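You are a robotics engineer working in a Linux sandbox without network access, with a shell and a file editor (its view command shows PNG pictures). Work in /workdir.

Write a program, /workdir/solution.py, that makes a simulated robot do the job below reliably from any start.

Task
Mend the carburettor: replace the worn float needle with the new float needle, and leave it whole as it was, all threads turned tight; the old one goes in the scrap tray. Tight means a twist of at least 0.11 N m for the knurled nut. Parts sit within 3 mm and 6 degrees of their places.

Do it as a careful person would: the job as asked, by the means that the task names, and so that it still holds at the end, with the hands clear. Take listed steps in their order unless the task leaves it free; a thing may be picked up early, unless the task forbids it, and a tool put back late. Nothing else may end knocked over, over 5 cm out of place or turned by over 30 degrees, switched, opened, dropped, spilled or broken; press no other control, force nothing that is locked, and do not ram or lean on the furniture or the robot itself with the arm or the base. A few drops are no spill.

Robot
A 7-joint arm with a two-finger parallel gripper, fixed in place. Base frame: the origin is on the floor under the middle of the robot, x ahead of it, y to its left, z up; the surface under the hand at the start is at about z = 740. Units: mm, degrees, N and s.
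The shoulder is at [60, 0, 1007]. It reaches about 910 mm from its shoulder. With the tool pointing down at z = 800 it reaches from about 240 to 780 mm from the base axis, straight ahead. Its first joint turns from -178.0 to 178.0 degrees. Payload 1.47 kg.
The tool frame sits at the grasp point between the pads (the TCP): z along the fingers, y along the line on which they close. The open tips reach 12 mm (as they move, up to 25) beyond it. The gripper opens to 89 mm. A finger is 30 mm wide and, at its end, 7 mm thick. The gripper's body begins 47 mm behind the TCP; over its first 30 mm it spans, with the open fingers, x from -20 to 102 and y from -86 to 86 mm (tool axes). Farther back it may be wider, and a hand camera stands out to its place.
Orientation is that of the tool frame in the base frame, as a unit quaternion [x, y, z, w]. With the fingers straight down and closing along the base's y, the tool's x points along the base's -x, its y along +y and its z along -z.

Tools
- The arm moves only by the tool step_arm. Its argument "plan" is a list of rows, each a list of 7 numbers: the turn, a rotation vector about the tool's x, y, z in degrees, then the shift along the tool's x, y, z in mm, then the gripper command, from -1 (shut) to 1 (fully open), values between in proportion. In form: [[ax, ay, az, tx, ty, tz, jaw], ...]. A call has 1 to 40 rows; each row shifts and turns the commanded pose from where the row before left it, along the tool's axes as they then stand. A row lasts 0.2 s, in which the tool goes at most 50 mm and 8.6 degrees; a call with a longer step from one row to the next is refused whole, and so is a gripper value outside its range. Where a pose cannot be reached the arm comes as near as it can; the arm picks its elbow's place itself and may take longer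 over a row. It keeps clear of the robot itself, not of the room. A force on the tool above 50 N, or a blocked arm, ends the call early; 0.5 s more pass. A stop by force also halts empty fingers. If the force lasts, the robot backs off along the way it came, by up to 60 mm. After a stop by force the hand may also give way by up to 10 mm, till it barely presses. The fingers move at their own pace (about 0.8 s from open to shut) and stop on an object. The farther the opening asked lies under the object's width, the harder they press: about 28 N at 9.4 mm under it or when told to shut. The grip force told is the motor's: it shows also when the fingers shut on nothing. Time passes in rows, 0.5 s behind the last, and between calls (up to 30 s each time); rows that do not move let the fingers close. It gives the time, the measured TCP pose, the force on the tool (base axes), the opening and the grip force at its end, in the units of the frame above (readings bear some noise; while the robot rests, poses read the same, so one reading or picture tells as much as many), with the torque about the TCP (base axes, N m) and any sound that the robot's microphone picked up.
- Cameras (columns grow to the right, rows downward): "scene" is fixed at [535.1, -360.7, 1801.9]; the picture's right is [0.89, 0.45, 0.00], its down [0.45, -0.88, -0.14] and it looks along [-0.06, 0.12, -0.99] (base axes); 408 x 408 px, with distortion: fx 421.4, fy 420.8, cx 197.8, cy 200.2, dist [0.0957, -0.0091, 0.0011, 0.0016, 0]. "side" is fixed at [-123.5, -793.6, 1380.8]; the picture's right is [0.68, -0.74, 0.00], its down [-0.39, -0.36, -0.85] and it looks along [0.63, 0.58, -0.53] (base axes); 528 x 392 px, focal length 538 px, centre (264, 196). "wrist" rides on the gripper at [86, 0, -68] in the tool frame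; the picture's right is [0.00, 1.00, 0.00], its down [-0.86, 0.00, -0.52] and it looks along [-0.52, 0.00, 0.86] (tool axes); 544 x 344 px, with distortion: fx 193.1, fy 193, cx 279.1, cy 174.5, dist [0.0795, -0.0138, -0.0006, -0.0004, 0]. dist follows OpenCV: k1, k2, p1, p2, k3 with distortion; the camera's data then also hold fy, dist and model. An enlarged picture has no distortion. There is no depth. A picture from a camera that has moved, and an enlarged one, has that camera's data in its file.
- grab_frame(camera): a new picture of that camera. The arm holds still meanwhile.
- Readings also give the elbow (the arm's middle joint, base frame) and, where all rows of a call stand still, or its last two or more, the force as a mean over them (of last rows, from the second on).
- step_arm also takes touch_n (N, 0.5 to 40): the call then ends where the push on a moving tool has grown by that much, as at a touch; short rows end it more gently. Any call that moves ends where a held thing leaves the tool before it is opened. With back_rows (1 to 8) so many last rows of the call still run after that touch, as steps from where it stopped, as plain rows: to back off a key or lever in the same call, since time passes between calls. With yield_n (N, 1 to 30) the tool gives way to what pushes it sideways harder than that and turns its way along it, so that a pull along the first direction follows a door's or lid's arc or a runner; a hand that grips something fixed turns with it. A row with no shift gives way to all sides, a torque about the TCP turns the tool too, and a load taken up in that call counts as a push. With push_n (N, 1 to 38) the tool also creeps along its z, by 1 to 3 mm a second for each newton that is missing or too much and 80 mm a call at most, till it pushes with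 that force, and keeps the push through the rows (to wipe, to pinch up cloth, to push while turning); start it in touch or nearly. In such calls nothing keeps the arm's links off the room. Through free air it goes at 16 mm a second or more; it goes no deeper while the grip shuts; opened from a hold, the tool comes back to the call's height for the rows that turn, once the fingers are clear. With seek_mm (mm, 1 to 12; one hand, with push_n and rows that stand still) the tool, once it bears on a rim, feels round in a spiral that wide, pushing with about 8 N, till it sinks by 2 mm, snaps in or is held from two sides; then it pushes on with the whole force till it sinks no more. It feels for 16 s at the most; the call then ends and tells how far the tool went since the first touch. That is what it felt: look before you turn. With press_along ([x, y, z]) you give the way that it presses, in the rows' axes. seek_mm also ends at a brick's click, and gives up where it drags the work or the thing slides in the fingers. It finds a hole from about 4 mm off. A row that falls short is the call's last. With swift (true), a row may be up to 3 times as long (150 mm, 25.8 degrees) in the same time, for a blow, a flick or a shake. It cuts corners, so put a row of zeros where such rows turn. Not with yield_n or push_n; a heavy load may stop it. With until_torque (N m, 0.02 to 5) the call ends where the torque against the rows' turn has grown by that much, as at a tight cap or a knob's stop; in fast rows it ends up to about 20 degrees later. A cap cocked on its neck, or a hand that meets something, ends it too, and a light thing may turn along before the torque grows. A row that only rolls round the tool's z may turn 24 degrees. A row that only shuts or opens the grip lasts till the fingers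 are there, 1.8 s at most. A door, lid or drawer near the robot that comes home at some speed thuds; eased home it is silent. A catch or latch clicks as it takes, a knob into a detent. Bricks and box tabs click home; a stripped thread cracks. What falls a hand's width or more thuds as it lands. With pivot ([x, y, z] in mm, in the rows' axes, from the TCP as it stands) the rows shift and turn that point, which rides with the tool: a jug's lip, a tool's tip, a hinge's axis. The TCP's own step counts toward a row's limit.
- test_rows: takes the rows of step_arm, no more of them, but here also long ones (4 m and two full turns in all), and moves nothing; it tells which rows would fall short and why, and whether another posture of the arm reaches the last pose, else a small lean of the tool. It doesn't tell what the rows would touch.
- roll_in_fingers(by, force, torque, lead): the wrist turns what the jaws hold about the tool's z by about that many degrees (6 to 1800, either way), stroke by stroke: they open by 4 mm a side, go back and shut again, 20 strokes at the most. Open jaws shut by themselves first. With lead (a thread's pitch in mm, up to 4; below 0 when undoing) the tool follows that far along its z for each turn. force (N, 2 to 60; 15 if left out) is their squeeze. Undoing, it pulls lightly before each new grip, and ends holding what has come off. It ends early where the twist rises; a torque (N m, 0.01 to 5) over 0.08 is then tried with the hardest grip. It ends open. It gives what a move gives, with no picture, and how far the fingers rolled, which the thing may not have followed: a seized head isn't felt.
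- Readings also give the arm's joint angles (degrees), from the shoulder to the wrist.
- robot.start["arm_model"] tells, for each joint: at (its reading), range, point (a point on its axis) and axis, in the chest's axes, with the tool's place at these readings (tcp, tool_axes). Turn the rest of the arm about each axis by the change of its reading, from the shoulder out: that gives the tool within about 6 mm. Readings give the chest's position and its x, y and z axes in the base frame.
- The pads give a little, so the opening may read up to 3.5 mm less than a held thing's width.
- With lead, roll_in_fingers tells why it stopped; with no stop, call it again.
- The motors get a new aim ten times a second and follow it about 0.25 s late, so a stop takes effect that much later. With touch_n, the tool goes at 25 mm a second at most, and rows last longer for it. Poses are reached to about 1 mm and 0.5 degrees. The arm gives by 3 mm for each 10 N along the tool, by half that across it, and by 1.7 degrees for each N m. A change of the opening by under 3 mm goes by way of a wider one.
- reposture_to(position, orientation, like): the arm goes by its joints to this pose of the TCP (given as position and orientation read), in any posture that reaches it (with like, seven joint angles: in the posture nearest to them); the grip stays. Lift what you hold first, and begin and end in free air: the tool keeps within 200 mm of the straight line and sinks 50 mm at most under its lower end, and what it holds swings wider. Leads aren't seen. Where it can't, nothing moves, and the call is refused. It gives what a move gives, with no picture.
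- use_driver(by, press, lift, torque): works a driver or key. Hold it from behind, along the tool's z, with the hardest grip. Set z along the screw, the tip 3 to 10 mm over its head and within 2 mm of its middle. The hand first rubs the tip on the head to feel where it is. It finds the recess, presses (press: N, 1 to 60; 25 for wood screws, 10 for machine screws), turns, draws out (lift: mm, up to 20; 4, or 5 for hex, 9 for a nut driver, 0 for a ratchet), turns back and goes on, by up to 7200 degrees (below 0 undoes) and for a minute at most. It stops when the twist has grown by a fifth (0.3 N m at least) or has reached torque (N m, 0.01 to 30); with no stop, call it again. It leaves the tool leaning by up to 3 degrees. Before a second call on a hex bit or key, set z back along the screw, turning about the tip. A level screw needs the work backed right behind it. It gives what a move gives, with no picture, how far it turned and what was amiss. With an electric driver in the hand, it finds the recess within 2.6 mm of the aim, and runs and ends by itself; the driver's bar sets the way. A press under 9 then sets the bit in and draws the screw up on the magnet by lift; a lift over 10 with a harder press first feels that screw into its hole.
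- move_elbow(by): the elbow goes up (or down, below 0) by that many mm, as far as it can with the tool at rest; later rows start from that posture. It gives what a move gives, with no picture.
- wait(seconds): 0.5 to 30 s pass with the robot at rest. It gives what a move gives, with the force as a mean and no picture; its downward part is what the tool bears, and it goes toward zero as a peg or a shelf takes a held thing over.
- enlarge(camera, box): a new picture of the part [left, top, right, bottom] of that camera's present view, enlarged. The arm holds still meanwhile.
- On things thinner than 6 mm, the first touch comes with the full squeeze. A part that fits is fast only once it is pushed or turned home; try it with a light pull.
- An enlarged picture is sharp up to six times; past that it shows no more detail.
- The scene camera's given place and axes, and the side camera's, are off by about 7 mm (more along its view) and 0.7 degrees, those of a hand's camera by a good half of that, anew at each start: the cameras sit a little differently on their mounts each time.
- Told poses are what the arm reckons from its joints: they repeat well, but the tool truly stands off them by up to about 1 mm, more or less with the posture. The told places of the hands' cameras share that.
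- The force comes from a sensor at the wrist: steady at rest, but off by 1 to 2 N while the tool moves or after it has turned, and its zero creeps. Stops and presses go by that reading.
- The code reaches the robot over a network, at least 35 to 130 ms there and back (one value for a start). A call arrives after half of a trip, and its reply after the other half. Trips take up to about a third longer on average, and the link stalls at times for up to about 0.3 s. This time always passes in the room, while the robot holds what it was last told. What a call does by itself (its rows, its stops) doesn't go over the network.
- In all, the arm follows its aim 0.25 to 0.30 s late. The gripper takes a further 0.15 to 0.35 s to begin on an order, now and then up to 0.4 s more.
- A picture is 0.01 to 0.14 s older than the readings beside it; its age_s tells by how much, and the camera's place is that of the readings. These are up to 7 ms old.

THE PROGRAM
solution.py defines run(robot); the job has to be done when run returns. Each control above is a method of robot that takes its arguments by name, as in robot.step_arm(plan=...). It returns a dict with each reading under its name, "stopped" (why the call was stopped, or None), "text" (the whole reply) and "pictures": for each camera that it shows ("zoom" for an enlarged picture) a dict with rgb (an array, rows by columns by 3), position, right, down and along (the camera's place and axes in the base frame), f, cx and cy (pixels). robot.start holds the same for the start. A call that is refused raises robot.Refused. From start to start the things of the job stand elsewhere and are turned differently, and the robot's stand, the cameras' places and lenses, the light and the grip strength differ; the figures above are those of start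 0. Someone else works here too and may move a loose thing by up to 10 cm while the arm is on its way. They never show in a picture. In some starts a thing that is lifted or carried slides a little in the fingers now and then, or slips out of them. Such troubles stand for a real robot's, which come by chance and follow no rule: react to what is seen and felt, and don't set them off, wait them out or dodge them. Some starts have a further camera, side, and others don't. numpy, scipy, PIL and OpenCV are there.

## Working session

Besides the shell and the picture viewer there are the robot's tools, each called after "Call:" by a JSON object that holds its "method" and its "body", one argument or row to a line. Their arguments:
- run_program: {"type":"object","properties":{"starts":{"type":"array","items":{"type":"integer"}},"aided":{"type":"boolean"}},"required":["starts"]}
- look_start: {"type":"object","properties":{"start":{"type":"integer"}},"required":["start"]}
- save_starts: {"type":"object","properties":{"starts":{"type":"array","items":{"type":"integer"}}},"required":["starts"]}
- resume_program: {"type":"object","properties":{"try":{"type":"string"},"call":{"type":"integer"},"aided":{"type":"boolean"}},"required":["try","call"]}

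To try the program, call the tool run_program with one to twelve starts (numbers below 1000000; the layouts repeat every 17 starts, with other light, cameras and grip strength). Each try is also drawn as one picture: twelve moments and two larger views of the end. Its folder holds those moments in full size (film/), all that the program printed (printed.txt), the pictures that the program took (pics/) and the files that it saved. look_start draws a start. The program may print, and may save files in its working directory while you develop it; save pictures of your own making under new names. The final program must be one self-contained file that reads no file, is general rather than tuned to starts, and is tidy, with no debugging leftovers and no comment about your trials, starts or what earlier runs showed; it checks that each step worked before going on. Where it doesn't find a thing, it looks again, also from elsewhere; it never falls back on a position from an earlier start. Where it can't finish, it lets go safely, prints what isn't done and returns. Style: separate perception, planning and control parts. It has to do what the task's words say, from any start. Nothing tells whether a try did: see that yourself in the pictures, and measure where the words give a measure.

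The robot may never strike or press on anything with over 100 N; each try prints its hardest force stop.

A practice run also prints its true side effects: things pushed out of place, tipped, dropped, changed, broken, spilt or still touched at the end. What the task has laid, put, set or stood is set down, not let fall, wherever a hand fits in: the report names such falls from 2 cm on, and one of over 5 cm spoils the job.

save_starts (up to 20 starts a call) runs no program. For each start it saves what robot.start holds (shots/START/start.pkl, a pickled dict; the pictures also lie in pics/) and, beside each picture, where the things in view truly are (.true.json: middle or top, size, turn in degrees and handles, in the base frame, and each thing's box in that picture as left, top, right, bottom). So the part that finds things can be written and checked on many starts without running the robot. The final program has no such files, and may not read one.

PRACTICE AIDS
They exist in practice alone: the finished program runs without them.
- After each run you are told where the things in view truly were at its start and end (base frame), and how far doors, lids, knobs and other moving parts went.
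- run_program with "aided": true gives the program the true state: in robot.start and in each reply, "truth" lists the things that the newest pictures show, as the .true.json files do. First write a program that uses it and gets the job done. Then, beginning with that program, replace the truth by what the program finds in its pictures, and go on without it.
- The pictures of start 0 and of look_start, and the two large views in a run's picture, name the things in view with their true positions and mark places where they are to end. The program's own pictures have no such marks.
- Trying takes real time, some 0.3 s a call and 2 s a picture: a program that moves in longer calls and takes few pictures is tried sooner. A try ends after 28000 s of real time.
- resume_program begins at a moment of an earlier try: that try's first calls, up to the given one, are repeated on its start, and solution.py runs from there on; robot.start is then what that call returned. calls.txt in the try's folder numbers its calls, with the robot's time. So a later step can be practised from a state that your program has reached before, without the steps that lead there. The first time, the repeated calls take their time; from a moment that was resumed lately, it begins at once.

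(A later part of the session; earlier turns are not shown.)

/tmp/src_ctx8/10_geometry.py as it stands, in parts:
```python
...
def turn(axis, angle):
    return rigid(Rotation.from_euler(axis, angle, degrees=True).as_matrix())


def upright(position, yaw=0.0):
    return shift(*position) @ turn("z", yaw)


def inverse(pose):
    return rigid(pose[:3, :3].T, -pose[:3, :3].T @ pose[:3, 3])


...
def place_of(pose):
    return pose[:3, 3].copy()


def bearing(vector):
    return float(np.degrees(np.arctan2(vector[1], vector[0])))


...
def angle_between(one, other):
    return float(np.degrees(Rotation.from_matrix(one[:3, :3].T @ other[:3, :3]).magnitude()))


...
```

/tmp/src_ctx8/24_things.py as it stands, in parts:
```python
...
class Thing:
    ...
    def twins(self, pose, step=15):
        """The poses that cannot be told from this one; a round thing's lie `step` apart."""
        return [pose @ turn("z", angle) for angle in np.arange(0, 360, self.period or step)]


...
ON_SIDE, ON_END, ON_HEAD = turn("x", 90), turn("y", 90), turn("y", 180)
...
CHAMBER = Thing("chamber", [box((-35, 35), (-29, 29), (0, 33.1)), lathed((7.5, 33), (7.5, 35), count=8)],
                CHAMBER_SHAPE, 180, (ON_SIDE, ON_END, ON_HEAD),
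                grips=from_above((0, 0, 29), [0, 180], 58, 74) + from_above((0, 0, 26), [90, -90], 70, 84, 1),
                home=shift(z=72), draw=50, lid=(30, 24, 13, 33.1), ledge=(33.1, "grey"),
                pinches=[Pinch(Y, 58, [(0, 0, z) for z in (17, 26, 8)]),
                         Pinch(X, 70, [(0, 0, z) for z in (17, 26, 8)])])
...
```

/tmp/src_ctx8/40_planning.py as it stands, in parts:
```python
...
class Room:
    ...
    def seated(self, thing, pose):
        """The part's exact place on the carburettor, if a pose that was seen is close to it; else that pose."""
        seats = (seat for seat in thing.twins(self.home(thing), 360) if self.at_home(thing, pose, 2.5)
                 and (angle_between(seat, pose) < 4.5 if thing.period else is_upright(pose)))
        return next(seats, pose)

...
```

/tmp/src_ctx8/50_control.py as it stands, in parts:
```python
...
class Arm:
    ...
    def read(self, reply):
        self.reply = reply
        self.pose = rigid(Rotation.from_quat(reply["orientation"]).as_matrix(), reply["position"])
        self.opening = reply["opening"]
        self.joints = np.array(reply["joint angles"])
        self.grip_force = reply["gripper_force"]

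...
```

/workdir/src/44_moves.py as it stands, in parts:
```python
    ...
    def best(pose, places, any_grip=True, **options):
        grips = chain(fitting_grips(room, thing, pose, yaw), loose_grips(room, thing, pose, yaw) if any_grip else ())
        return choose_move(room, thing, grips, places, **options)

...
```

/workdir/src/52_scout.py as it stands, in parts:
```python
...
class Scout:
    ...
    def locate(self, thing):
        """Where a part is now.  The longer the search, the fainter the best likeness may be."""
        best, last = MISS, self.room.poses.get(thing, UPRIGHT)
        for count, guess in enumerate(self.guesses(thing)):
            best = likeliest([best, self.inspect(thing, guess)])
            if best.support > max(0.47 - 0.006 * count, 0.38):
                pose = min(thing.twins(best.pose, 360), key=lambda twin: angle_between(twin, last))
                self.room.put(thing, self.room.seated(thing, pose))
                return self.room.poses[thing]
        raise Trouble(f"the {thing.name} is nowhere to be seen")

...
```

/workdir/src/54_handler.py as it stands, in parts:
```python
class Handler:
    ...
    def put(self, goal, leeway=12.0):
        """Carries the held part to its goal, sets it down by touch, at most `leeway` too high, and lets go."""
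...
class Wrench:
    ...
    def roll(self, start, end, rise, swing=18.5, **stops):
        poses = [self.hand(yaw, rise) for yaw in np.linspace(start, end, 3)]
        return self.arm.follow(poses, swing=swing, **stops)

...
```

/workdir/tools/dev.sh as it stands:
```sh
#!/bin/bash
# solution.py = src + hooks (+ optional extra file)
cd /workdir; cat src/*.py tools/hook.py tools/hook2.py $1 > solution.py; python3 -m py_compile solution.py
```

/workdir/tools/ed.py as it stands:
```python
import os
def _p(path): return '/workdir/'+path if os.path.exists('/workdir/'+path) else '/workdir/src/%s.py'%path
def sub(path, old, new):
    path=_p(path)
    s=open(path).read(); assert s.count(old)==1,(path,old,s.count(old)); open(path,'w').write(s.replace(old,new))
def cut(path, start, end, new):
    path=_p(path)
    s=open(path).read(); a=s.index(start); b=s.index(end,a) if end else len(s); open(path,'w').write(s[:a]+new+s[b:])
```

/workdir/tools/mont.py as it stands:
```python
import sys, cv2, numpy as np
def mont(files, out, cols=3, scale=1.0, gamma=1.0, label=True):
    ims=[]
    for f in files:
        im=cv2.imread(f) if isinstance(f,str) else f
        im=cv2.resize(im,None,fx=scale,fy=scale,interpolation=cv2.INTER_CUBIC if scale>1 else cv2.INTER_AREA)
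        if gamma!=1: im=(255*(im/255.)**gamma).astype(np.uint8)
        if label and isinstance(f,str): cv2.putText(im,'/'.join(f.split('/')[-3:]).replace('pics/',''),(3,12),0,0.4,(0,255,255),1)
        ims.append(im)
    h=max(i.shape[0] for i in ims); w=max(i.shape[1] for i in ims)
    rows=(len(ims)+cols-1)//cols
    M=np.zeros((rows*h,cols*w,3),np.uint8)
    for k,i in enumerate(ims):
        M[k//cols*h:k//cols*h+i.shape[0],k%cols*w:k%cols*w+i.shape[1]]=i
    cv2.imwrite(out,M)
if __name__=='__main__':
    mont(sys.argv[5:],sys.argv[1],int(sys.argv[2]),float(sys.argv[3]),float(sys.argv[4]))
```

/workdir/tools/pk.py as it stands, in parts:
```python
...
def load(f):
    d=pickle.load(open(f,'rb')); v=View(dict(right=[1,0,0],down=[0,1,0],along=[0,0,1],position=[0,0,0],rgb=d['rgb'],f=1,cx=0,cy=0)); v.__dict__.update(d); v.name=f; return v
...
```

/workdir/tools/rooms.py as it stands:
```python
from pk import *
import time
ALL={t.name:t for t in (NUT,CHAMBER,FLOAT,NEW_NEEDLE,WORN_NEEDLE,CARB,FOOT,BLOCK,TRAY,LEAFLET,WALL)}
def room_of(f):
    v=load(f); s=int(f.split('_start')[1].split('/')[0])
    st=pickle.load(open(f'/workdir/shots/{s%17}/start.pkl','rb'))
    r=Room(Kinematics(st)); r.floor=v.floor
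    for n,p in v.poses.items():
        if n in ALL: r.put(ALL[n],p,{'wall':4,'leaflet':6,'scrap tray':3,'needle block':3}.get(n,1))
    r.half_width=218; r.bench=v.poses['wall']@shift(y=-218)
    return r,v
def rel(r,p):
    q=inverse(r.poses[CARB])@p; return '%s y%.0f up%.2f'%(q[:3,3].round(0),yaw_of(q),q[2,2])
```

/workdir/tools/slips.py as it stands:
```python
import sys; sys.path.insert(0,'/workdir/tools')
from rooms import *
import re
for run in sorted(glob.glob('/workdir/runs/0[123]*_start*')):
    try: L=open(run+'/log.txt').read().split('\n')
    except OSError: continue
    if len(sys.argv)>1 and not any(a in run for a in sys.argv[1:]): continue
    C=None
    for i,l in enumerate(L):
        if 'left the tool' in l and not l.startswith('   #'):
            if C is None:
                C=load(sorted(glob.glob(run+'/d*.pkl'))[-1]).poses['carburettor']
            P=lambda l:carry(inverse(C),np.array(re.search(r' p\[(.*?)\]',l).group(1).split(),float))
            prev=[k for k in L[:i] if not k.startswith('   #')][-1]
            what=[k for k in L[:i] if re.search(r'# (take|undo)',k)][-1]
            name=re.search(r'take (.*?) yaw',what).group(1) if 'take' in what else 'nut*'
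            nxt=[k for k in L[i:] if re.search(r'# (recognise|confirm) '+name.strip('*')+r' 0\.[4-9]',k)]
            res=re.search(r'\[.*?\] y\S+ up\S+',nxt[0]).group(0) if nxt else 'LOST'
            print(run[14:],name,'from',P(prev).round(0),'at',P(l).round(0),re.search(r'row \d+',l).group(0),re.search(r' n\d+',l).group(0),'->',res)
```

```bash
cd /workdir && cat > /tmp/tw.py <<'E'
import sys; sys.path.insert(0,'/workdir/tools')
from pk import *
import re
for run in ['037_start179','037_start183','038_start202','026_start114','031_start136']:
    last=None; print(run)
    for f in sorted(glob.glob(f'/workdir/runs/{run}/d*.pkl')):
        d=pickle.load(open(f,'rb')); P=d.get('poses',{})
        if 'chamber' in P and 'carburettor' in P:
            q=inverse(P['carburettor'])@P['chamber']; s='%s x%s y%s'%(q[:3,3].round(0),q[:3,0].round(1),q[:3,1].round(1))
            if s!=last and ('chamber' not in f or 'check' in f): print('  ',f.split('/')[-1][:28].ljust(28),s)
            if 'chamber' not in f or 'check' in f: last=s
E
python3 /tmp/tw.py | head -60; grep -n "chamber\|float\|RAISE" runs/038_start196/said.txt | cut -c1-160 | tail -22
```

```text
037_start179
   d002_calibrate.pkl           [ 0.  0. 72.] x[ 1. -0.  0.] y[-0.  1.  0.]
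   d029_inspect_float.pkl       [-315.  -30.   -0.] x[ 0.9 -0.5  0. ] y[0.5 0.9 0. ]
   d067_inspect_float.pkl       [-453.   60.   35.] x[ 0.9 -0.4 -0. ] y[-0.4 -0.9  0. ]
   d072_inspect_float.pkl       [-333.   31.   29.] x[0. 1. 0.] y[-0.  0.  1.]
   d078_inspect_float.pkl       [-380.   45.   -0.] x[0. 1. 0.] y[-1.  0.  0.]
   d083_inspect_nut.pkl         [ 0.  0. 72.] x[ 1. -0.  0.] y[-0.  1.  0.]
037_start183
   d002_calibrate.pkl           [ 0.  0. 72.] x[ 1. -0.  0.] y[-0.  1.  0.]
   d007_note_loose_furniture.pk [ 0.  0. 72.] x[1. 0. 0.] y[0. 1. 0.]
   d029_inspect_float.pkl       [-240.  -76.    0.] x[ 0.7 -0.7  0. ] y[0.7 0.7 0. ]
   d075_inspect_newneedle.pkl   [ 0.  0. 72.] x[1. 0. 0.] y[0. 1. 0.]
   d086_inspect_newneedle.pkl   [-376.  -90.    0.] x[ 1.  -0.3  0. ] y[0.3 1.  0. ]
   d100_inspect_float.pkl       [-388. -116.    0.] x[0.9 0.4 0. ] y[-0.4  0.9  0. ]
   d105_inspect_nut.pkl         [ 0.  0. 72.] x[1. 0. 0.] y[0. 1. 0.]
038_start202
   d002_calibrate.pkl           [ 0.  0. 72.] x[ 1. -0.  0.] y[-0.  1.  0.]
   d007_note_loose_furniture.pk [ 0.  0. 72.] x[1. 0. 0.] y[0. 1. 0.]
   d033_inspect_float.pkl       [-345.   16.    0.] x[ 0.9 -0.5  0. ] y[0.5 0.9 0. ]
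   d075_inspect_float.pkl       [-470.   37.   35.] x[ 1.  -0.2 -0. ] y[-0.2 -1.   0. ]
   d080_inspect_float.pkl       [-363.   17.   29.] x[0. 1. 0.] y[-0.  0.  1.]
   d085_inspect_float.pkl       [-346.   16.    0.] x[0. 1. 0.] y[-1.  0.  0.]
   d089_inspect_float.pkl       [-346.   17.    0.] x[0. 1. 0.] y[-1.  0.  0.]
   d095_inspect_float.pkl       [-336.  -48.    0.] x[0.2 1.  0. ] y[-1.   0.2  0. ]
   d100_inspect_nut.pkl         [ 0.  0. 72.] x[1. 0. 0.] y[0. 1. 0.]
026_start114
   d002_calibrate.pkl           [ 0.  0. 72.] x[1. 0. 0.] y[0. 1. 0.]
   d028_inspect_float.pkl       [-108.  -21.   34.] x[ 0.9 -0.5 -0. ] y[-0.5 -0.9  0. ]
031_start136
   d002_calibrate.pkl           [ 0.  0. 72.] x[ 1. -0.  0.] y[-0.  1.  0.]
   d007_note_loose_furniture.pk [ 0.  0. 72.] x[1. 0. 0.] y[0. 1. 0.]
   d037_inspect_float.pkl       [352. -12.  35.] x[ 0.4 -0.9 -0. ] y[-0.9 -0.4  0. ]
   d078_inspect_newneedle.pkl   [ 0.  0. 72.] x[1. 0. 0.] y[0. 1. 0.]
   d093_inspect_newneedle.pkl   [-240.  -75.   -0.] x[ 0.9 -0.5  0. ] y[0.5 0.9 0. ]
   d108_inspect_nut.pkl         [ 0.  0. 72.] x[1. 0. 0.] y[0. 1. 0.]
33:[227 t412] recognise float 0.63 [-315.2   91.6    0.2] y-29 up1.00  true tilt None next 0.39/-1 d053
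34:[232 t425] take float yaw 151 tilt 0 op 45.1
35:[234 t429] slide_in_hand float 0.39 shift [-0.9 -0.   1.1]  d055
36:[237 t436] lower float [ 0.  0. 72.] y0 up1.00 yaw -180 tilt 0 short 0.9
37:[243 t445] confirm float 0.49 [ 0.4  0.6 71.9] y1 up1.00  d056
38:[247 t453] recognise chamber 0.63 [-315.2  -28.7    0.1] y150 up1.00  true tilt None next 0.52/-1 d058
39:[252 t464] take chamber yaw 150 tilt 0 op 46.1
41:[253 t465] RAISE in try_travel Mishap('the arm stopped: stopped in row 1: the held thing left the tool; the commanded pose is now the measured one')
43:[259 t474] recognise chamber 0.62 [-315.4  -28.2    0.1] y150 up1.00  true tilt None next 0.51/-1 d060
44:[263 t484] confirm float 0.47 [ 0.6  0.7 71.5] y1 up1.00  d062
45:[268 t496] take chamber yaw 150 tilt 0 op 57.9
46:[270 t501] slide_in_hand chamber 0.50 shift [-0.8  0.   1.2]  d064
47:[272 t505] lower chamber [ 0.  0. 72.] y0 up1.00 yaw -180 tilt 0 short 11.1
48:[273 t505] slide_in_hand chamber 0.54 shift [-0.1  0.   0.5]  d065
49:[276 t508] lower chamber [-1.3  0.  72. ] y0 up1.00 yaw -180 tilt 0 short 11.4
50:[277 t508] slide_in_hand chamber 0.53 shift [-0.3  0.   0.6]  d066
51:[280 t512] lower chamber [ 1.3 -0.  72. ] y0 up1.00 yaw -180 tilt 0 short 12.1
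52:[281 t512] slide_in_hand chamber 0.51 shift [-0.4  0.   0.6]  d067
53:[284 t515] lower chamber [ 0.   1.3 72. ] y0 up1.00 yaw -180 tilt 0 short 12.5
54:[285 t515] slide_in_hand chamber 0.53 shift [-0.   0.   0.4]  d068
55:[289 t520] lower chamber [-0.  -1.3 72. ] y0 up1.00 yaw -180 tilt 0 short 0.5
56:[295 t528] confirm chamber 0.55 [ 0.2 -0.4 72.2] y-0 up1.00  d069
```

```bash
cd /workdir && tail -32 src/32_outline.py && python3 - <<'E'
import sys; sys.path.insert(0,'tools')
from ed import sub
sub('52_scout','''                pose = min(thing.twins(best.pose, 360), key=lambda twin: angle_between(twin, last))
                self.room.put(thing, self.room.seated(thing, pose))
''','''                self.room.put(thing, self.room.seated(thing, way_round(thing, best.pose, last)))
''')
s=open('src/32_outline.py').read().rstrip('\n')
s+='''


def way_round(thing, pose, last):
    """Of the poses that look like this one, the one that comes of the last by sliding, or by rolling on its way."""
    way = turn("z", bearing(place_of(pose) - place_of(last)))
    rolls = [way @ turn("y", angle) @ inverse(way) @ last for angle in (0, 90, 180, 270)]
    rolled = max(rolls, key=lambda roll: round(3 * roll[:3, 2] @ pose[:3, 2]))
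    return min(thing.twins(pose, 360), key=lambda twin: angle_between(twin, rolled))


'''
open('src/32_outline.py','w').write(s)
E
cat > /tmp/t.py <<'E'
import sys; sys.path.insert(0,'/workdir/tools')
from pk import *
H=ON_HEAD
for last,pose in [(upright((-238,-22,0),-23),upright((-452,60,35),156)@H),(upright((-199,9,0),-15),upright((-470,37,35),170)@H),(upright((-238,-74,0),-45),upright((-309,-164,35),107)@H),
   (upright((0,0,0),10),upright((50,0,0),200)),(upright((0,0,29),10)@ON_SIDE,upright((1,0.3,29),11)@ON_SIDE@turn('z',180)),(upright((0,0,0),10),upright((0,60,29),15)@ON_SIDE)]:
    r=way_round(CHAMBER,pose,last); print(last[:3,0],last[:3,1],'->',r[:3,0],r[:3,1])
E
python3 /tmp/t.py
```

```text
    return doubt <= 0


def is_seat_filled(views, seat):
    """Whether a needle stands in the seat: its head then hides a part of the seat's brass ring."""
    steps = []
    for view in views:
        ring = view.project(carry(seat, lathed((4.6, 8), count=48)))
        warmth = view.lookup(view.logs[..., 1] - view.logs[..., 2], ring)
        hidden, near = (view.lookup(view.mask([view.project(carry(seat, lathed((radius, 12), (radius, 17))))]), ring)
                        for radius in (2.7, 4.5))
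        if hidden.any() and not near.all():
            steps.append(np.median(warmth[~near]) - np.median(warmth[hidden]))
    return bool(steps) and np.mean(steps) > 0.22


def slide_in_hand(view, thing, pose):
    """How far a held part has slid between the pads from where it should be, in the tool's axes."""
    fit = fit_outline([(view, thing.shape)], pose, (8, 0, 8, 0, 0, 0), view.hand[:3, :3])
    return (place_of(fit.pose) - place_of(pose)) @ view.hand[:3, :3] * (fit.support > 0.3)


def tip_astray(view, pose):
    """How far the new needle's red tip shows from where it would at this pose."""
    tip, body = (view.mask([view.project(carry(pose, solid.corners))]) for solid in NEW_NEEDLE.shape[:2])
    red = ((view.materials[..., list(TINTS).index("red")] > 0.5) & ~view.hidden).astype(np.uint8)
    expected, seen = np.argwhere(tip & ~body), np.argwhere(cv2.morphologyEx(red, cv2.MORPH_OPEN, np.ones((3, 3))))
    if not len(seen) or not len(expected):
        return np.inf
    return float(abs(np.median(seen[:, 0]) - np.median(expected[:, 0]))) / view.pixels_per_mm(place_of(pose))


[ 0.92 -0.39  0.  ] [0.39 0.92 0.  ] -> [-0.91  0.41  0.  ] [0.41 0.91 0.  ]
[ 0.97 -0.26  0.  ] [0.26 0.97 0.  ] -> [-0.98  0.17  0.  ] [0.17 0.98 0.  ]
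[ 0.71 -0.71  0.  ] [0.71 0.71 0.  ] -> [ 0.29 -0.96 -0.  ] [-0.96 -0.29  0.  ]
[0.98 0.17 0.  ] [-0.17  0.98  0.  ] -> [0.94 0.34 0.  ] [-0.34  0.94  0.  ]
[0.98 0.17 0.  ] [-0.  0.  1.] -> [ 0.98  0.19 -0.  ] [0. 0. 1.]
[0.98 0.17 0.  ] [-0.17  0.98  0.  ] -> [0.97 0.26 0.  ] [-0.  0.  1.]
```

```bash
cd /workdir && tools/dev.sh
```

```text
(no output)
```

Call:
{"method": "run_program", "body": {
  "starts": [197,198,199,200,201,203,204,205,206,207,208,209]
}}

```text
start 197: the program ran to its end; ended at 1021 s after 519 calls; force stops 0; side effects: none; picture: runs/039_start197/film.png
truly, at the start (base frame, mm): new float needle middle [100.0, 562.0, 743.0], turned -105.0 degrees; float chamber middle [185.0, 505.0, 829.0], turned 0.0 degrees; knurled nut middle [185.0, 505.0, 854.0], turned 0.0 degrees; carb scrap top [385.0, 475.0, 744.0], turned 0.0 degrees
truly, at the end (base frame, mm): float chamber middle [185.0, 505.0, 829.0], turned 0.0 degrees; knurled nut middle [185.0, 505.0, 854.0], turned 132.0 degrees; worn float needle middle [383.0, 474.0, 754.0], turned 0.0 degrees; carb scrap top [385.0, 475.0, 744.0], turned 0.0 degrees; needle block middle [15.0, 555.0, 750.0], turned 0.0 degrees; scrap tray middle [385.0, 475.0, 752.0], turned 0.0 degrees; carburettor leaflet middle [530.0, 648.0, 873.0], turned 0.0 degrees
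[131 t243] step_arm STOPPED: stopped in row 10: the held thing left the tool; the commanded pose is now the measured one
Trying again: the arm stopped: stopped in row 10: the held thing left the tool; the commanded pose is now the measured one.
Trying again: the fingers have not closed on the new needle.
[242 t461] step_arm STOPPED: stopped in row 7: the held thing left the tool; the commanded pose is now the measured one
Trying again: the arm stopped: stopped in row 7: the held thing left the tool; the commanded pose is now the measured one.
[349 t698] step_arm STOPPED: stopped in row 13: the held thing left the tool; the commanded pose is now the measured one
Trying again: the arm stopped: stopped in row 13: the held thing left the tool; the commanded pose is now the measured one.
[519 t1021] END cpu 74 j3max 54 j7max 154

start 198: the program ran to its end; ended at 645 s after 332 calls; force stops 0; side effects: none; picture: runs/039_start198/film.png
truly, at the start (base frame, mm): new float needle middle [430.0, -86.0, 750.0], turned -33.0 degrees; float chamber middle [455.0, -235.0, 829.0], turned -90.0 degrees; knurled nut middle [455.0, -235.0, 854.0], turned -90.0 degrees; carb scrap top [425.0, -435.0, 744.0], turned -90.0 degrees; needle block middle [505.0, -65.0, 750.0], turned -90.0 degrees; scrap tray middle [425.0, -435.0, 752.0], turned -90.0 degrees
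truly, at the end (base frame, mm): float chamber middle [455.0, -234.0, 829.0], turned -90.0 degrees; knurled nut middle [455.0, -235.0, 854.0], turned -167.0 degrees; worn float needle middle [423.0, -435.0, 754.0], turned -121.0 degrees; carb scrap top [425.0, -435.0, 744.0], turned -90.0 degrees; needle block middle [505.0, -65.0, 750.0], turned -90.0 degrees; scrap tray middle [425.0, -435.0, 752.0], turned -90.0 degrees; carburettor leaflet middle [594.0, -567.0, 873.0], turned -89.0 degrees
[332 t644] END cpu 36 j3max 59 j7max 155

start 199: the program ran to its end; ended at 652 s after 344 calls; force stops 0; side effects: none; picture: runs/039_start199/film.png
truly, at the start (base frame, mm): float chamber middle [155.0, -488.0, 829.0], turned -135.0 degrees; knurled nut middle [155.0, -488.0, 854.0], turned -135.0 degrees; carb scrap top [-7.0, -608.0, 744.0], turned -135.0 degrees; scrap tray middle [-7.0, -608.0, 752.0], turned -135.0 degrees; carburettor leaflet middle [-3.0, -826.0, 873.0], turned -135.0 degrees
truly, at the end (base frame, mm): float chamber middle [155.0, -487.0, 829.0], turned -135.0 degrees; knurled nut middle [155.0, -488.0, 854.0], turned 2.0 degrees; worn float needle middle [-6.0, -608.0, 754.0], turned -165.0 degrees; carb scrap top [-7.0, -608.0, 744.0], turned -135.0 degrees; needle block middle [311.0, -403.0, 750.0], turned -135.0 degrees; scrap tray middle [-7.0, -608.0, 752.0], turned -135.0 degrees; carburettor leaflet middle [-3.0, -826.0, 873.0], turned -135.0 degrees
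[344 t652] END cpu 38 j3max 70 j7max 153

start 200: the program ran to its end; ended at 1092 s after 592 calls; force stops 0; side effects: none; picture: runs/039_start200/film.png
truly, at the start (base frame, mm): new float needle middle [487.0, 275.0, 743.0], turned 146.0 degrees; float chamber middle [453.0, 332.0, 829.0], turned -45.0 degrees; knurled nut middle [453.0, 332.0, 854.0], turned -45.0 degrees; carb scrap top [573.0, 170.0, 744.0], turned -45.0 degrees; needle block middle [368.0, 488.0, 750.0], turned -45.0 degrees
truly, at the end (base frame, mm): float chamber middle [452.0, 332.0, 829.0], turned -45.0 degrees; knurled nut middle [453.0, 332.0, 854.0], turned -121.0 degrees; worn float needle middle [574.0, 169.0, 754.0], turned -75.0 degrees; carb scrap top [573.0, 170.0, 744.0], turned -45.0 degrees; needle block middle [368.0, 493.0, 750.0], turned -43.0 degrees; scrap tray middle [573.0, 170.0, 752.0], turned -45.0 degrees; carburettor leaflet middle [803.0, 185.0, 873.0], turned -46.0 degrees
[197 t378] step_arm STOPPED: stopped in row 14: the held thing left the tool; the commanded pose is now the measured one
Trying again: the arm stopped: stopped in row 14: the held thing left the tool; the commanded pose is now the measured one.
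[213 t410] step_arm STOPPED: stopped in row 8: the held thing left the tool; the commanded pose is now the measured one
Trying again: the arm stopped: stopped in row 8: the held thing left the tool; the commanded pose is now the measured one.
[229 t441] step_arm STOPPED: stopped in row 17: the held thing left the tool; the commanded pose is now the measured one
Trying again: the arm stopped: stopped in row 17: the held thing left the tool; the commanded pose is now the measured one.
Trying again: the chamber does not go into its place.
[592 t1092] END cpu 66 j3max 152 j7max 153

start 201: the program ran to its end; ended at 721 s after 360 calls; force stops 0; side effects: none; picture: runs/039_start201/film.png
truly, at the start (base frame, mm): new float needle middle [348.0, 369.0, 743.0], turned -141.0 degrees; float chamber middle [417.0, 297.0, 829.0], turned -45.0 degrees; knurled nut middle [417.0, 297.0, 854.0], turned -45.0 degrees; carb scrap top [537.0, 134.0, 744.0], turned -45.0 degrees; needle block middle [332.0, 453.0, 750.0], turned -45.0 degrees
truly, at the end (base frame, mm): float chamber middle [417.0, 297.0, 829.0], turned -45.0 degrees; knurled nut middle [417.0, 297.0, 854.0], turned -130.0 degrees; worn float needle middle [538.0, 133.0, 754.0], turned -75.0 degrees; carb scrap top [537.0, 134.0, 744.0], turned -45.0 degrees; needle block middle [332.0, 453.0, 750.0], turned -45.0 degrees; scrap tray middle [537.0, 134.0, 752.0], turned -45.0 degrees; carburettor leaflet middle [753.0, 152.0, 873.0], turned -46.0 degrees
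[360 t721] END cpu 42 j3max 36 j7max 151

start 203: the program ran to its end; ended at 376 s after 233 calls; force stops 0; side effects: carb nut on the floor; picture: runs/039_start203/film.png
truly, at the start (base frame, mm): new float needle middle [415.0, 378.0, 750.0], turned -26.0 degrees; float chamber middle [559.0, 297.0, 829.0], turned -45.0 degrees; knurled nut middle [559.0, 297.0, 854.0], turned -45.0 degrees; carb scrap top [642.0, 371.0, 744.0], turned 53.0 degrees
truly, at the end (base frame, mm): new float needle middle [398.0, 393.0, 744.0], turned 25.0 degrees; float chamber middle [559.0, 297.0, 829.0], turned -45.0 degrees; knurled nut middle [-334.0, 214.0, 11.0], turned -172.0 degrees; carb scrap top [642.0, 371.0, 744.0], turned 53.0 degrees; scrap tray middle [642.0, 371.0, 752.0], turned 53.0 degrees; needle block middle [474.0, 453.0, 750.0], turned -45.0 degrees; carburettor leaflet middle [877.0, 142.0, 873.0], turned -50.0 degrees
[112 t210] step_arm STOPPED: stopped in row 8: the held thing left the tool; the commanded pose is now the measured one
Trying again: the arm stopped: stopped in row 8: the held thing left the tool; the commanded pose is now the measured one.
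Stopped: the nut is nowhere to be seen. Not done: undo the nut; lift the chamber off; take the float out; put the worn needle in the scrap tray; put the new needle in; put the float back; put the chamber back; screw the nut tight.
[233 t376] END cpu 60 j3max 44 j7max 134

start 204: the program ran to its end; ended at 699 s after 353 calls; force stops 0; side effects: none; picture: runs/039_start204/film.png
truly, at the start (base frame, mm): float chamber middle [455.0, -135.0, 829.0], turned -90.0 degrees; knurled nut middle [455.0, -135.0, 854.0], turned -90.0 degrees; carb scrap top [550.0, -158.0, 744.0], turned -91.0 degrees; needle block middle [505.0, 35.0, 750.0], turned -90.0 degrees; scrap tray middle [550.0, -158.0, 752.0], turned -91.0 degrees
truly, at the end (base frame, mm): float chamber middle [455.0, -135.0, 829.0], turned -89.0 degrees; knurled nut middle [455.0, -135.0, 854.0], turned 13.0 degrees; worn float needle middle [548.0, -142.0, 754.0], turned -121.0 degrees; carb scrap top [550.0, -158.0, 744.0], turned -91.0 degrees; scrap tray middle [550.0, -158.0, 752.0], turned -91.0 degrees; needle block middle [505.0, 35.0, 750.0], turned -90.0 degrees; carburettor leaflet middle [585.0, -465.0, 873.0], turned -93.0 degrees
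Trying again: the fingers met something on their way to the chamber.
[353 t699] END cpu 40 j3max 49 j7max 134

start 205: the program ran to its end; ended at 795 s after 387 calls; force stops 0; side effects: none; picture: runs/039_start205/film.png
truly, at the start (base frame, mm): new float needle middle [412.0, 259.0, 743.0], turned -162.0 degrees; float chamber middle [453.0, 332.0, 829.0], turned -45.0 degrees; knurled nut middle [453.0, 332.0, 854.0], turned -45.0 degrees; carb scrap top [573.0, 170.0, 744.0], turned -45.0 degrees; scrap tray middle [573.0, 170.0, 752.0], turned -45.0 degrees
truly, at the end (base frame, mm): float chamber middle [452.0, 333.0, 829.0], turned -45.0 degrees; knurled nut middle [453.0, 332.0, 854.0], turned -120.0 degrees; worn float needle middle [574.0, 172.0, 754.0], turned -75.0 degrees; carb scrap top [573.0, 170.0, 744.0], turned -45.0 degrees; needle block middle [368.0, 488.0, 750.0], turned -45.0 degrees; scrap tray middle [573.0, 170.0, 752.0], turned -45.0 degrees; carburettor leaflet middle [794.0, 172.0, 873.0], turned -45.0 degrees
Trying again: the fingers have not closed on the chamber.
[387 t795] END cpu 45 j3max 48 j7max 158

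start 206: the program ran to its end; ended at 724 s after 370 calls; force stops 0; side effects: none; picture: runs/039_start206/film.png
truly, at the start (base frame, mm): new float needle middle [459.0, 144.0, 743.0], turned 106.0 degrees; float chamber middle [455.0, -85.0, 829.0], turned -90.0 degrees; knurled nut middle [455.0, -85.0, 854.0], turned -90.0 degrees; carb scrap top [425.0, -285.0, 744.0], turned -90.0 degrees; scrap tray middle [425.0, -285.0, 752.0], turned -90.0 degrees; carburettor leaflet middle [597.0, -386.0, 873.0], turned -91.0 degrees
truly, at the end (base frame, mm): float chamber middle [455.0, -85.0, 829.0], turned -90.0 degrees; knurled nut middle [455.0, -85.0, 854.0], turned -150.0 degrees; worn float needle middle [425.0, -285.0, 754.0], turned -120.0 degrees; carb scrap top [425.0, -285.0, 744.0], turned -90.0 degrees; needle block middle [505.0, 85.0, 750.0], turned -90.0 degrees; scrap tray middle [425.0, -285.0, 752.0], turned -90.0 degrees; carburettor leaflet middle [597.0, -386.0, 873.0], turned -91.0 degrees
[370 t724] END cpu 44 j3max 54 j7max 166

start 207: the program ran to its end; ended at 641 s after 334 calls; force stops 0; side effects: none; picture: runs/039_start207/film.png
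truly, at the start (base frame, mm): new float needle middle [472.0, 432.0, 750.0], turned -162.0 degrees; float chamber middle [523.0, 191.0, 829.0], turned -45.0 degrees; knurled nut middle [523.0, 191.0, 854.0], turned -45.0 degrees; carb scrap top [578.0, 289.0, 744.0], turned 62.0 degrees
truly, at the end (base frame, mm): float chamber middle [523.0, 191.0, 829.0], turned -45.0 degrees; knurled nut middle [523.0, 191.0, 854.0], turned -106.0 degrees; worn float needle middle [577.0, 287.0, 754.0], turned -88.0 degrees; carb scrap top [578.0, 289.0, 744.0], turned 62.0 degrees; scrap tray middle [578.0, 289.0, 752.0], turned 62.0 degrees; needle block middle [438.0, 346.0, 750.0], turned -45.0 degrees; carburettor leaflet middle [804.0, -32.0, 873.0], turned -62.0 degrees
[334 t641] END cpu 38 j3max 43 j7max 154

start 208: the program ran to its end; ended at 743 s after 372 calls; force stops 0; side effects: none; picture: runs/039_start208/film.png
truly, at the start (base frame, mm): new float needle middle [414.0, -184.0, 743.0], turned -89.0 degrees; float chamber middle [455.0, -85.0, 829.0], turned -90.0 degrees; knurled nut middle [455.0, -85.0, 854.0], turned -90.0 degrees; carb scrap top [425.0, -285.0, 744.0], turned -90.0 degrees; scrap tray middle [425.0, -285.0, 752.0], turned -90.0 degrees; carburettor leaflet middle [591.0, -412.0, 873.0], turned -89.0 degrees
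truly, at the end (base frame, mm): float chamber middle [455.0, -85.0, 829.0], turned -90.0 degrees; knurled nut middle [455.0, -85.0, 854.0], turned -149.0 degrees; worn float needle middle [425.0, -285.0, 754.0], turned -120.0 degrees; carb scrap top [425.0, -285.0, 744.0], turned -90.0 degrees; needle block middle [505.0, 85.0, 750.0], turned -90.0 degrees; scrap tray middle [425.0, -285.0, 752.0], turned -90.0 degrees; carburettor leaflet middle [591.0, -412.0, 873.0], turned -89.0 degrees
[247 t498] step_arm STOPPED: stopped in row 7: the held thing left the tool; the commanded pose is now the measured one
Trying again: the arm stopped: stopped in row 7: the held thing left the tool; the commanded pose is now the measured one.
[372 t743] END cpu 46 j3max 55 j7max 164

start 209: the program ran to its end; ended at 646 s after 353 calls; force stops 0; side effects: none; picture: runs/039_start209/film.png
truly, at the start (base frame, mm): float chamber middle [405.0, -185.0, 829.0], turned -90.0 degrees; knurled nut middle [405.0, -185.0, 854.0], turned -90.0 degrees; carb scrap top [375.0, -385.0, 744.0], turned -90.0 degrees; scrap tray middle [375.0, -385.0, 752.0], turned -90.0 degrees; carburettor leaflet middle [541.0, -518.0, 873.0], turned -90.0 degrees
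truly, at the end (base frame, mm): float chamber middle [405.0, -185.0, 829.0], turned -90.0 degrees; knurled nut middle [405.0, -185.0, 854.0], turned 176.0 degrees; worn float needle middle [377.0, -385.0, 754.0], turned -120.0 degrees; carb scrap top [375.0, -385.0, 744.0], turned -90.0 degrees; needle block middle [455.0, -15.0, 750.0], turned -90.0 degrees; scrap tray middle [375.0, -385.0, 752.0], turned -90.0 degrees; carburettor leaflet middle [541.0, -518.0, 873.0], turned -90.0 degrees
[353 t646] END cpu 38 j3max 64 j7max 137
```

```bash
cd /workdir && python3 tools/rep.py 039 | sed 's/26:spot | //' && python3 tools/slips.py 039_
```

```text
== 197 L10 519 t1021 | new needle up0.00 | 131:!take: row 10: held thing left tool | new needle up0.00 | 208:!take:fingers have not closed on new needle | r.20 | 228:spot | new needle up0.00 | 242:!try_travel: row 7: held thing left tool | new needle up0.00 | 349:!try_travel: row 13: held thing left tool | r.38 | r.46 | 373:spot | float up0.00 | END cpu 74 j3max 54 j7max 154 
== 198 L11 332 t644 | tip_astray 1.56 | END cpu 36 j3max 59 j7max 155 
== 199 L12 344 t652 | END cpu 38 j3max 70 j7max 153 
== 200 L13 592 t1092 | new needle up0.00 | 197:!try_travel: row 14: held thing left tool | new needle up0.00 | 213:!try_travel: row 8: held thing left tool | 229:!try_travel: row 17: held thing left tool | r.31 | 249:spot | 263:short chamber 2.9 | 267:short chamber 5.5 | 271:short chamber 5.3 | 275:short chamber 7.1 | new needle up0.00 | 394:short chamber 49.1 | 398:short chamber 48.4 | 402:short chamber 49.4 | 406:short chamber 49.1 | 410:short chamber 49.0 | 414:short chamber 49.1 | 418:short chamber 48.9 | 422:short chamber 49.4 | 426:short chamber 48.9 | 430:short chamber 48.3 | 434:short chamber 49.6 | 441:short chamber 8.4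 | chamber up-1.00 | chamber up0.00 | 491:short chamber 4.0 | END cpu 66 j3max 152 j7max 153 
== 201 L14 360 t721 | new needle up0.00 | END cpu 42 j3max 36 j7max 151 
== 203 L16 233 t376 | 112:!try_travel: row 8: held thing left tool | r.00 | 132:spot | c.09 | r.00 | 170:spot | r.27 | END cpu 60 j3max 44 j7max 134 Stopped: the nut is nowhere to be seen. Not done: undo the nut; lift the chamber off; take
== 204 L0 353 t699 | 226:short float 3.1 | 240:!take:fingers met something on their way to chamber | END cpu 40 j3max 49 j7max 134 
== 205 L1 387 t795 | new needle up0.00 | 79:short new needle -2.4 | c.46 | 278:!take:fingers have not closed on chamber | END cpu 45 j3max 48 j7max 158 
== 206 L2 370 t724 | new needle up0.00 | END cpu 44 j3max 54 j7max 166 
== 207 L3 334 t641 | END cpu 38 j3max 43 j7max 154 
== 208 L4 372 t743 | new needle up0.00 | 247:!try_travel: row 7: held thing left tool | END cpu 46 j3max 55 j7max 164 
== 209 L5 353 t646 | 201:short new needle 3.7 | 204:short new needle 4.3 | 234:short float 3.0 | 238:short float 5.6 | END cpu 38 j3max 64 j7max 137 
039_start197 nut* from [ -0.  -0. 102.] at [ -0.  -1. 143.] row 10  n10 -> [-150.3  -29.6    0.2] y-2 up1.00
039_start197 chamber from [-240.  -75.   59.] at [-240.  -75.  152.] row 7  n18 -> [-236.6  -81.7   -0.3] y8 up1.00
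039_start197 float from [   8. -120.   63.] at [ -6.  -2. 156.] row 13  n14 -> [ 64.2 -88.   24.7] y1 up0.00
039_start200 new needle from [ 77. -14.  55.] at [  45. -139.  116.] row 14  n32 -> [  39.3 -143.3    3.6] y78 up0.00
039_start200 chamber from [-242.  -76.   59.] at [-226.  -70.  151.] row 8  n18 -> [-256.9 -163.8   -0.1] y64 up1.00
039_start200 chamber from [-257. -163.   59.] at [-34. -22. 151.] row 17  n20 -> [-139.3   -8.6    0. ] y-158 up1.00
039_start203 nut* from [  0.   1. 168.] at [-150.  -22.  167.] row 8  n17 -> LOST
039_start208 float from [-247. -101.   63.] at [-246. -100.  155.] row 7  n18 -> [-236.5 -104.5   -0.2] y-26 up1.00
```

```bash
cd /workdir && cut -c1-150 runs/039_start200/said.txt | awk -F'[][ ]' '$2>=225 && $2<=520' | grep -v "slide_in_hand chamber.*d0[89][0-9]$\|note_loose" | head -70; grep "^38[5-9] \|^39[0-5] \|^43[5-9] \|^44[0-4] " runs/039_start200/log.txt | cut -c1-190
```

```text
[228 t437] take chamber yaw 64 tilt 0 op 58.0
[229 t441] step_arm STOPPED: stopped in row 17: the held thing left the tool; the commanded pose is now the measured one
[229 t441] RAISE in try_travel Mishap('the arm stopped: stopped in row 17: the held thing left the tool; the commanded pose is now the measured one')
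[231 t443] recover done
[235 t450] recognise chamber 0.31 [-110.4  -13.5   29. ] y86 up0.00  true tilt None next 0.30/0 d058
[249 t460] spot chamber 0.70 [-137.6   -8.9   -0. ] y-165 up1.00 | 0.34 [146.9  70.7  35. ] y-165 up0.00 | 0.22 [140.9 146.9  35. ] y105 up0.00
[253 t469] recognise chamber 0.61 [-139.3   -8.6    0. ] y-158 up1.00  true tilt None next 0.48/-1 d071
[258 t482] take chamber yaw 112 tilt 0 op 70.0
[260 t486] slide_in_hand chamber 0.57 shift [-0.5 -0.   0.6]  d073
[263 t492] lower chamber [ 0.  0. 72.] y0 up1.00 yaw 90 tilt 0 short 2.9
[264 t492] slide_in_hand chamber 0.57 shift [-0.4  0.   0.6]  d074
[267 t495] lower chamber [-0.   1.3 72. ] y0 up1.00 yaw 90 tilt 0 short 5.5
[268 t495] slide_in_hand chamber 0.58 shift [-0.4 -0.   0.6]  d075
[271 t498] lower chamber [ 0.  -1.3 72. ] y0 up1.00 yaw 90 tilt 0 short 5.3
[272 t498] slide_in_hand chamber 0.55 shift [-0.1 -0.   0.4]  d076
[275 t502] lower chamber [ 1.3  0.  72. ] y0 up1.00 yaw 90 tilt 0 short 7.1
[276 t502] slide_in_hand chamber 0.53 shift [-0.4  0.   0.6]  d077
[280 t507] lower chamber [-1.3  0.  72. ] y0 up1.00 yaw 90 tilt 0 short 0.1
[286 t516] confirm chamber 0.57 [-0.6 -0.1 71.8] y0 up1.00  d078
[290 t523] recognise new needle 0.57 [  39.5 -143.4    3.4] y79 up0.00  true tilt None next 0.40/0 d080
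[296 t537] take new needle yaw 79 tilt 0 op 6.8
[299 t546] lower new needle [-24.    0.  105.1] y15 up1.00 yaw 15 tilt 90 short 1.2
[305 t558] confirm new needle 0.48 [-21.9  -0.1 104.8] y15 up1.00  d082
[310 t569] take new needle yaw 105 tilt 0 op 6.8
[313 t577] lower new needle [-210.  -30.   -0.] y75 up1.00 yaw 75 tilt 0 short 0.2
[319 t586] recognise new needle 0.58 [-209.7  -29.8    0.1] y44 up1.00  true tilt None next 0.17/0 d084
[323 t595] confirm chamber 0.59 [-0.4 -0.3 72.5] y0 up1.00  d086
[328 t608] take chamber yaw 0 tilt 0 op 58.0
[333 t619] lower chamber [-375.   90.   -0.] y45 up1.00 yaw 45 tilt 0 short -0.0
[339 t628] recognise chamber 0.63 [-373.3   91.5    0.5] y44 up1.00  true tilt None next 0.51/-1 d089
[343 t636] recognise new needle 0.59 [-209.7  -29.7    0.1] y43 up1.00  true tilt None next 0.17/0 d091
[348 t647] take new needle yaw 28 tilt 0 op 6.8
[350 t654] tip_astray 0.99  d093
[353 t660] lower new needle [16.1  0.  72. ] y0 up1.00 yaw 0 tilt 0 short -0.3
[360 t670] confirm new needle 0.69 [16.  -0.2 72.1] y0 up1.00  d094
[364 t678] recognise float 0.60 [-316.    -0.8    0.1] y45 up1.00  true tilt None next 0.36/-1 d096
[369 t693] take float yaw -135 tilt 0 op 44.9
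[371 t698] slide_in_hand float 0.44 shift [ 0.3  0.  -0.2]  d098
[374 t705] lower float [ 0.  0. 72.] y0 up1.00 yaw -180 tilt 0 short -0.6
[380 t714] confirm float 0.50 [-0.1 -0.7 72. ] y1 up1.00  d099
[384 t724] recognise chamber 0.63 [-373.3   91.5    0.4] y44 up1.00  true tilt None next 0.51/-1 d101
[389 t736] take chamber yaw -136 tilt 0 op 58.0
[391 t741] slide_in_hand chamber 0.33 shift [ 4.3 -0.   4.1]  d103
[394 t744] lower chamber [ 0.  0. 72.] y0 up1.00 yaw -180 tilt 0 short 49.1
[395 t744] slide_in_hand chamber 0.23 shift [ 0. -0.  0.]  d104
[398 t747] lower chamber [-1.3  0.  72. ] y0 up1.00 yaw -180 tilt 0 short 48.4
[399 t747] slide_in_hand chamber 0.21 shift [0. 0. 0.]  d105
[402 t751] lower chamber [ 1.3 -0.  72. ] y0 up1.00 yaw -180 tilt 0 short 49.4
[403 t751] slide_in_hand chamber 0.23 shift [-0. -0. -0.]  d106
[406 t754] lower chamber [ 0.   1.3 72. ] y0 up1.00 yaw -180 tilt 0 short 49.1
[407 t754] slide_in_hand chamber 0.16 shift [-0.  0.  0.]  d107
[410 t758] lower chamber [-0.  -1.3 72. ] y0 up1.00 yaw -180 tilt 0 short 49.0
[411 t758] slide_in_hand chamber 0.18 shift [-0. -0.  0.]  d108
[414 t761] lower chamber [ 0.9 -0.9 72. ] y0 up1.00 yaw -180 tilt 0 short 49.1
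[415 t761] slide_in_hand chamber 0.24 shift [-0.  0.  0.]  d109
[418 t764] lower chamber [-0.9  0.9 72. ] y0 up1.00 yaw -180 tilt 0 short 48.9
[419 t764] slide_in_hand chamber 0.24 shift [-0.  0. -0.]  d110
[422 t767] lower chamber [ 0.9  0.9 72. ] y0 up1.00 yaw -180 tilt 0 short 49.4
[423 t767] slide_in_hand chamber 0.16 shift [-0.  0.  0.]  d111
[426 t771] lower chamber [-0.9 -0.9 72. ] y0 up1.00 yaw -180 tilt 0 short 48.9
[427 t771] slide_in_hand chamber 0.23 shift [-0. -0. -0.]  d112
[430 t774] lower chamber [-2.6  0.  72. ] y0 up1.00 yaw -180 tilt 0 short 48.3
[431 t774] slide_in_hand chamber 0.23 shift [0. 0. 0.]  d113
[434 t778] lower chamber [ 2.6 -0.  72. ] y0 up1.00 yaw -180 tilt 0 short 49.6
[435 t778] slide_in_hand chamber 0.22 shift [0. 0. 0.]  d114
[439 t785] slide_in_hand chamber 0.18 shift [-0. -0.  0.]  d115
[441 t788] lower chamber [-240.  -75.   -0.] y-45 up1.00 yaw 135 tilt 0 short 8.4
[443 t791] recover done
[447 t797] recognise chamber 0.64 [-197.2 -115.5   34.8] y-50 up-1.00  true tilt None next 0.60/1 d116
[454 t808] recognise chamber 0.64 [-197.8 -115.4   34.7] y-50 up-1.00  true tilt None next 0.61/1 d118
385 t726 step_arm set_opening<set_opening<reach_for<take n1 {} p[256.9 629.4 851.8] a[104.9  -0.1] F[ 0.3  0.8 -0.8] T[-0.13, 0.05, -0.01] op74.0 g0 j[137.7 -48.9] 
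386 t730 step_arm follow<go<try_travel<g n17 {} p[251.7 658.5 799.4] a[179.8   0. ] F[-0.8 -0.9  0.9] T[0.14, -0.1, -0.02] op74.0 g0 j[ 151.2 -117.7] 
387 t733 step_arm follow<feel<land<reach_for n11 {'touch_n': 3.0} p[251.9 658.  769.7] a[179.8   0. ] F[-0.1 -0.1  0.3] T[0.0, -0.02, 0.01] op74.0 g0 j[ 151.5 -118.2] 
388 t734 step_arm set_opening<squeeze<take<g n1 {} p[251.9 658.1 770. ] a[179.8   0. ] F[-0.2  0.2  0.5] T[-0.03, 0.01, -0.01] op58.0 g28 j[ 151.6 -118.2] 
389 t736 step_arm follow<feel<lift<take n6 {'touch_n': 12.0} p[251.8 658.3 799.3] a[179.8  -0.1] F[-0.1 -0.4 -0.9] T[0.07, -0.02, 0.01] op58.0 g28 j[ 150.5 -117.9] 
390 t741 step_arm follow<go<try_travel<g n22 {} p[450.6 338.1 895.9] a[136.1   0.7] F[-4.3  9.3  5.5] T[0.08, 0.31, 0.01] op58.0 g28 j[ 123.4 -111.5] 
392 t742 step_arm follow<go<hover<put n2 {} p[458.1 327.9 896. ] a[135.1   0. ] F[-2.3  7.2  6.3] T[0.11, 0.32, 0.0] op58.0 g28 j[ 122.7 -111.6] 
393 t743 step_arm follow<go<seat<put n1 {} p[459.2 325.6 894.8] a[135.   -0.3] F[-0.4  5.1  4.9] T[0.09, 0.18, -0.01] op58.0 g28 j[ 122.5 -111.6] 
394 t744 step_arm follow<feel<lower<g n16 {'touch_n': 3.0} p[458.8 323.4 894.1] a[134.8  -0.7] F[ 0.  -0.2 -1. ] T[0.02, 0.0, 0.01] op58.0 g28 j[ 122.  -111.2] stopped in row 2: TOUCH
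436 t779 step_arm follow<go<seat<put n2 {} p[460.6 320.5 898.5] a[134.9  -0.5] F[-0.3 -0.2 -0.9] T[0.02, -0.05, -0.01] op58.0 g28 j[ 120.  -112.4] 
437 t780 step_arm follow<go<recover<g n5 {} p[460.3 321.7 943.8] a[134.9  -0.5] F[ 0.1  0.  -1. ] T[-0.01, 0.01, -0.01] op58.0 g28 j[ 116.4 -109.7] 
438 t785 step_arm follow<go<try_travel<g n19 {} p[233.1 436.7 800.6] a[89.7 -0.7] F[ 0.7  1.3 -2. ] T[-0.21, 0.1, -0.01] op58.0 g28 j[124.9 -43.9] 
440 t786 step_arm follow<go<hover<put n1 {} p[229.6 442.7 803.6] a[89.7 -0.1] F[ 0.7  0.8 -2. ] T[-0.14, 0.11, 0.0] op58.0 g28 j[124.9 -43.4] 
441 t788 step_arm follow<feel<lower<g n9 {'touch_n': 3.0} p[229.3 443.1 781.4] a[89.7 -0.1] F[0.2 0.2 0.4] T[0.02, 0.05, 0.0] op58.0 g28 j[128.2 -45.9] stopped in row 9: TOUCH
442 t790 step_arm set_opening<release<put<set_aside n1 {} p[229.4 443.1 781.4] a[89.7 -0.1] F[0.3 0.2 0. ] T[-0.03, 0.05, 0.0] op73.6 g0 j[128.2 -45.9] 
443 t791 step_arm follow<go<release<put n3 {} p[229.5 442.9 811. ] a[89.7  0. ] F[ 0.1  0.1 -0.2] T[-0.02, 0.01, 0.0] op73.6 g0 j[123.3 -42.9] 
444 t794 step_arm follow<go<try_travel<g n8 {} p[226.2 418.4 851. ] a[89.7 -0.1] F[ 0.1 -0.1 -0.1] T[0.01, 0.01, 0.0] op73.6 g0 j[111.1 -36.4] 
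```

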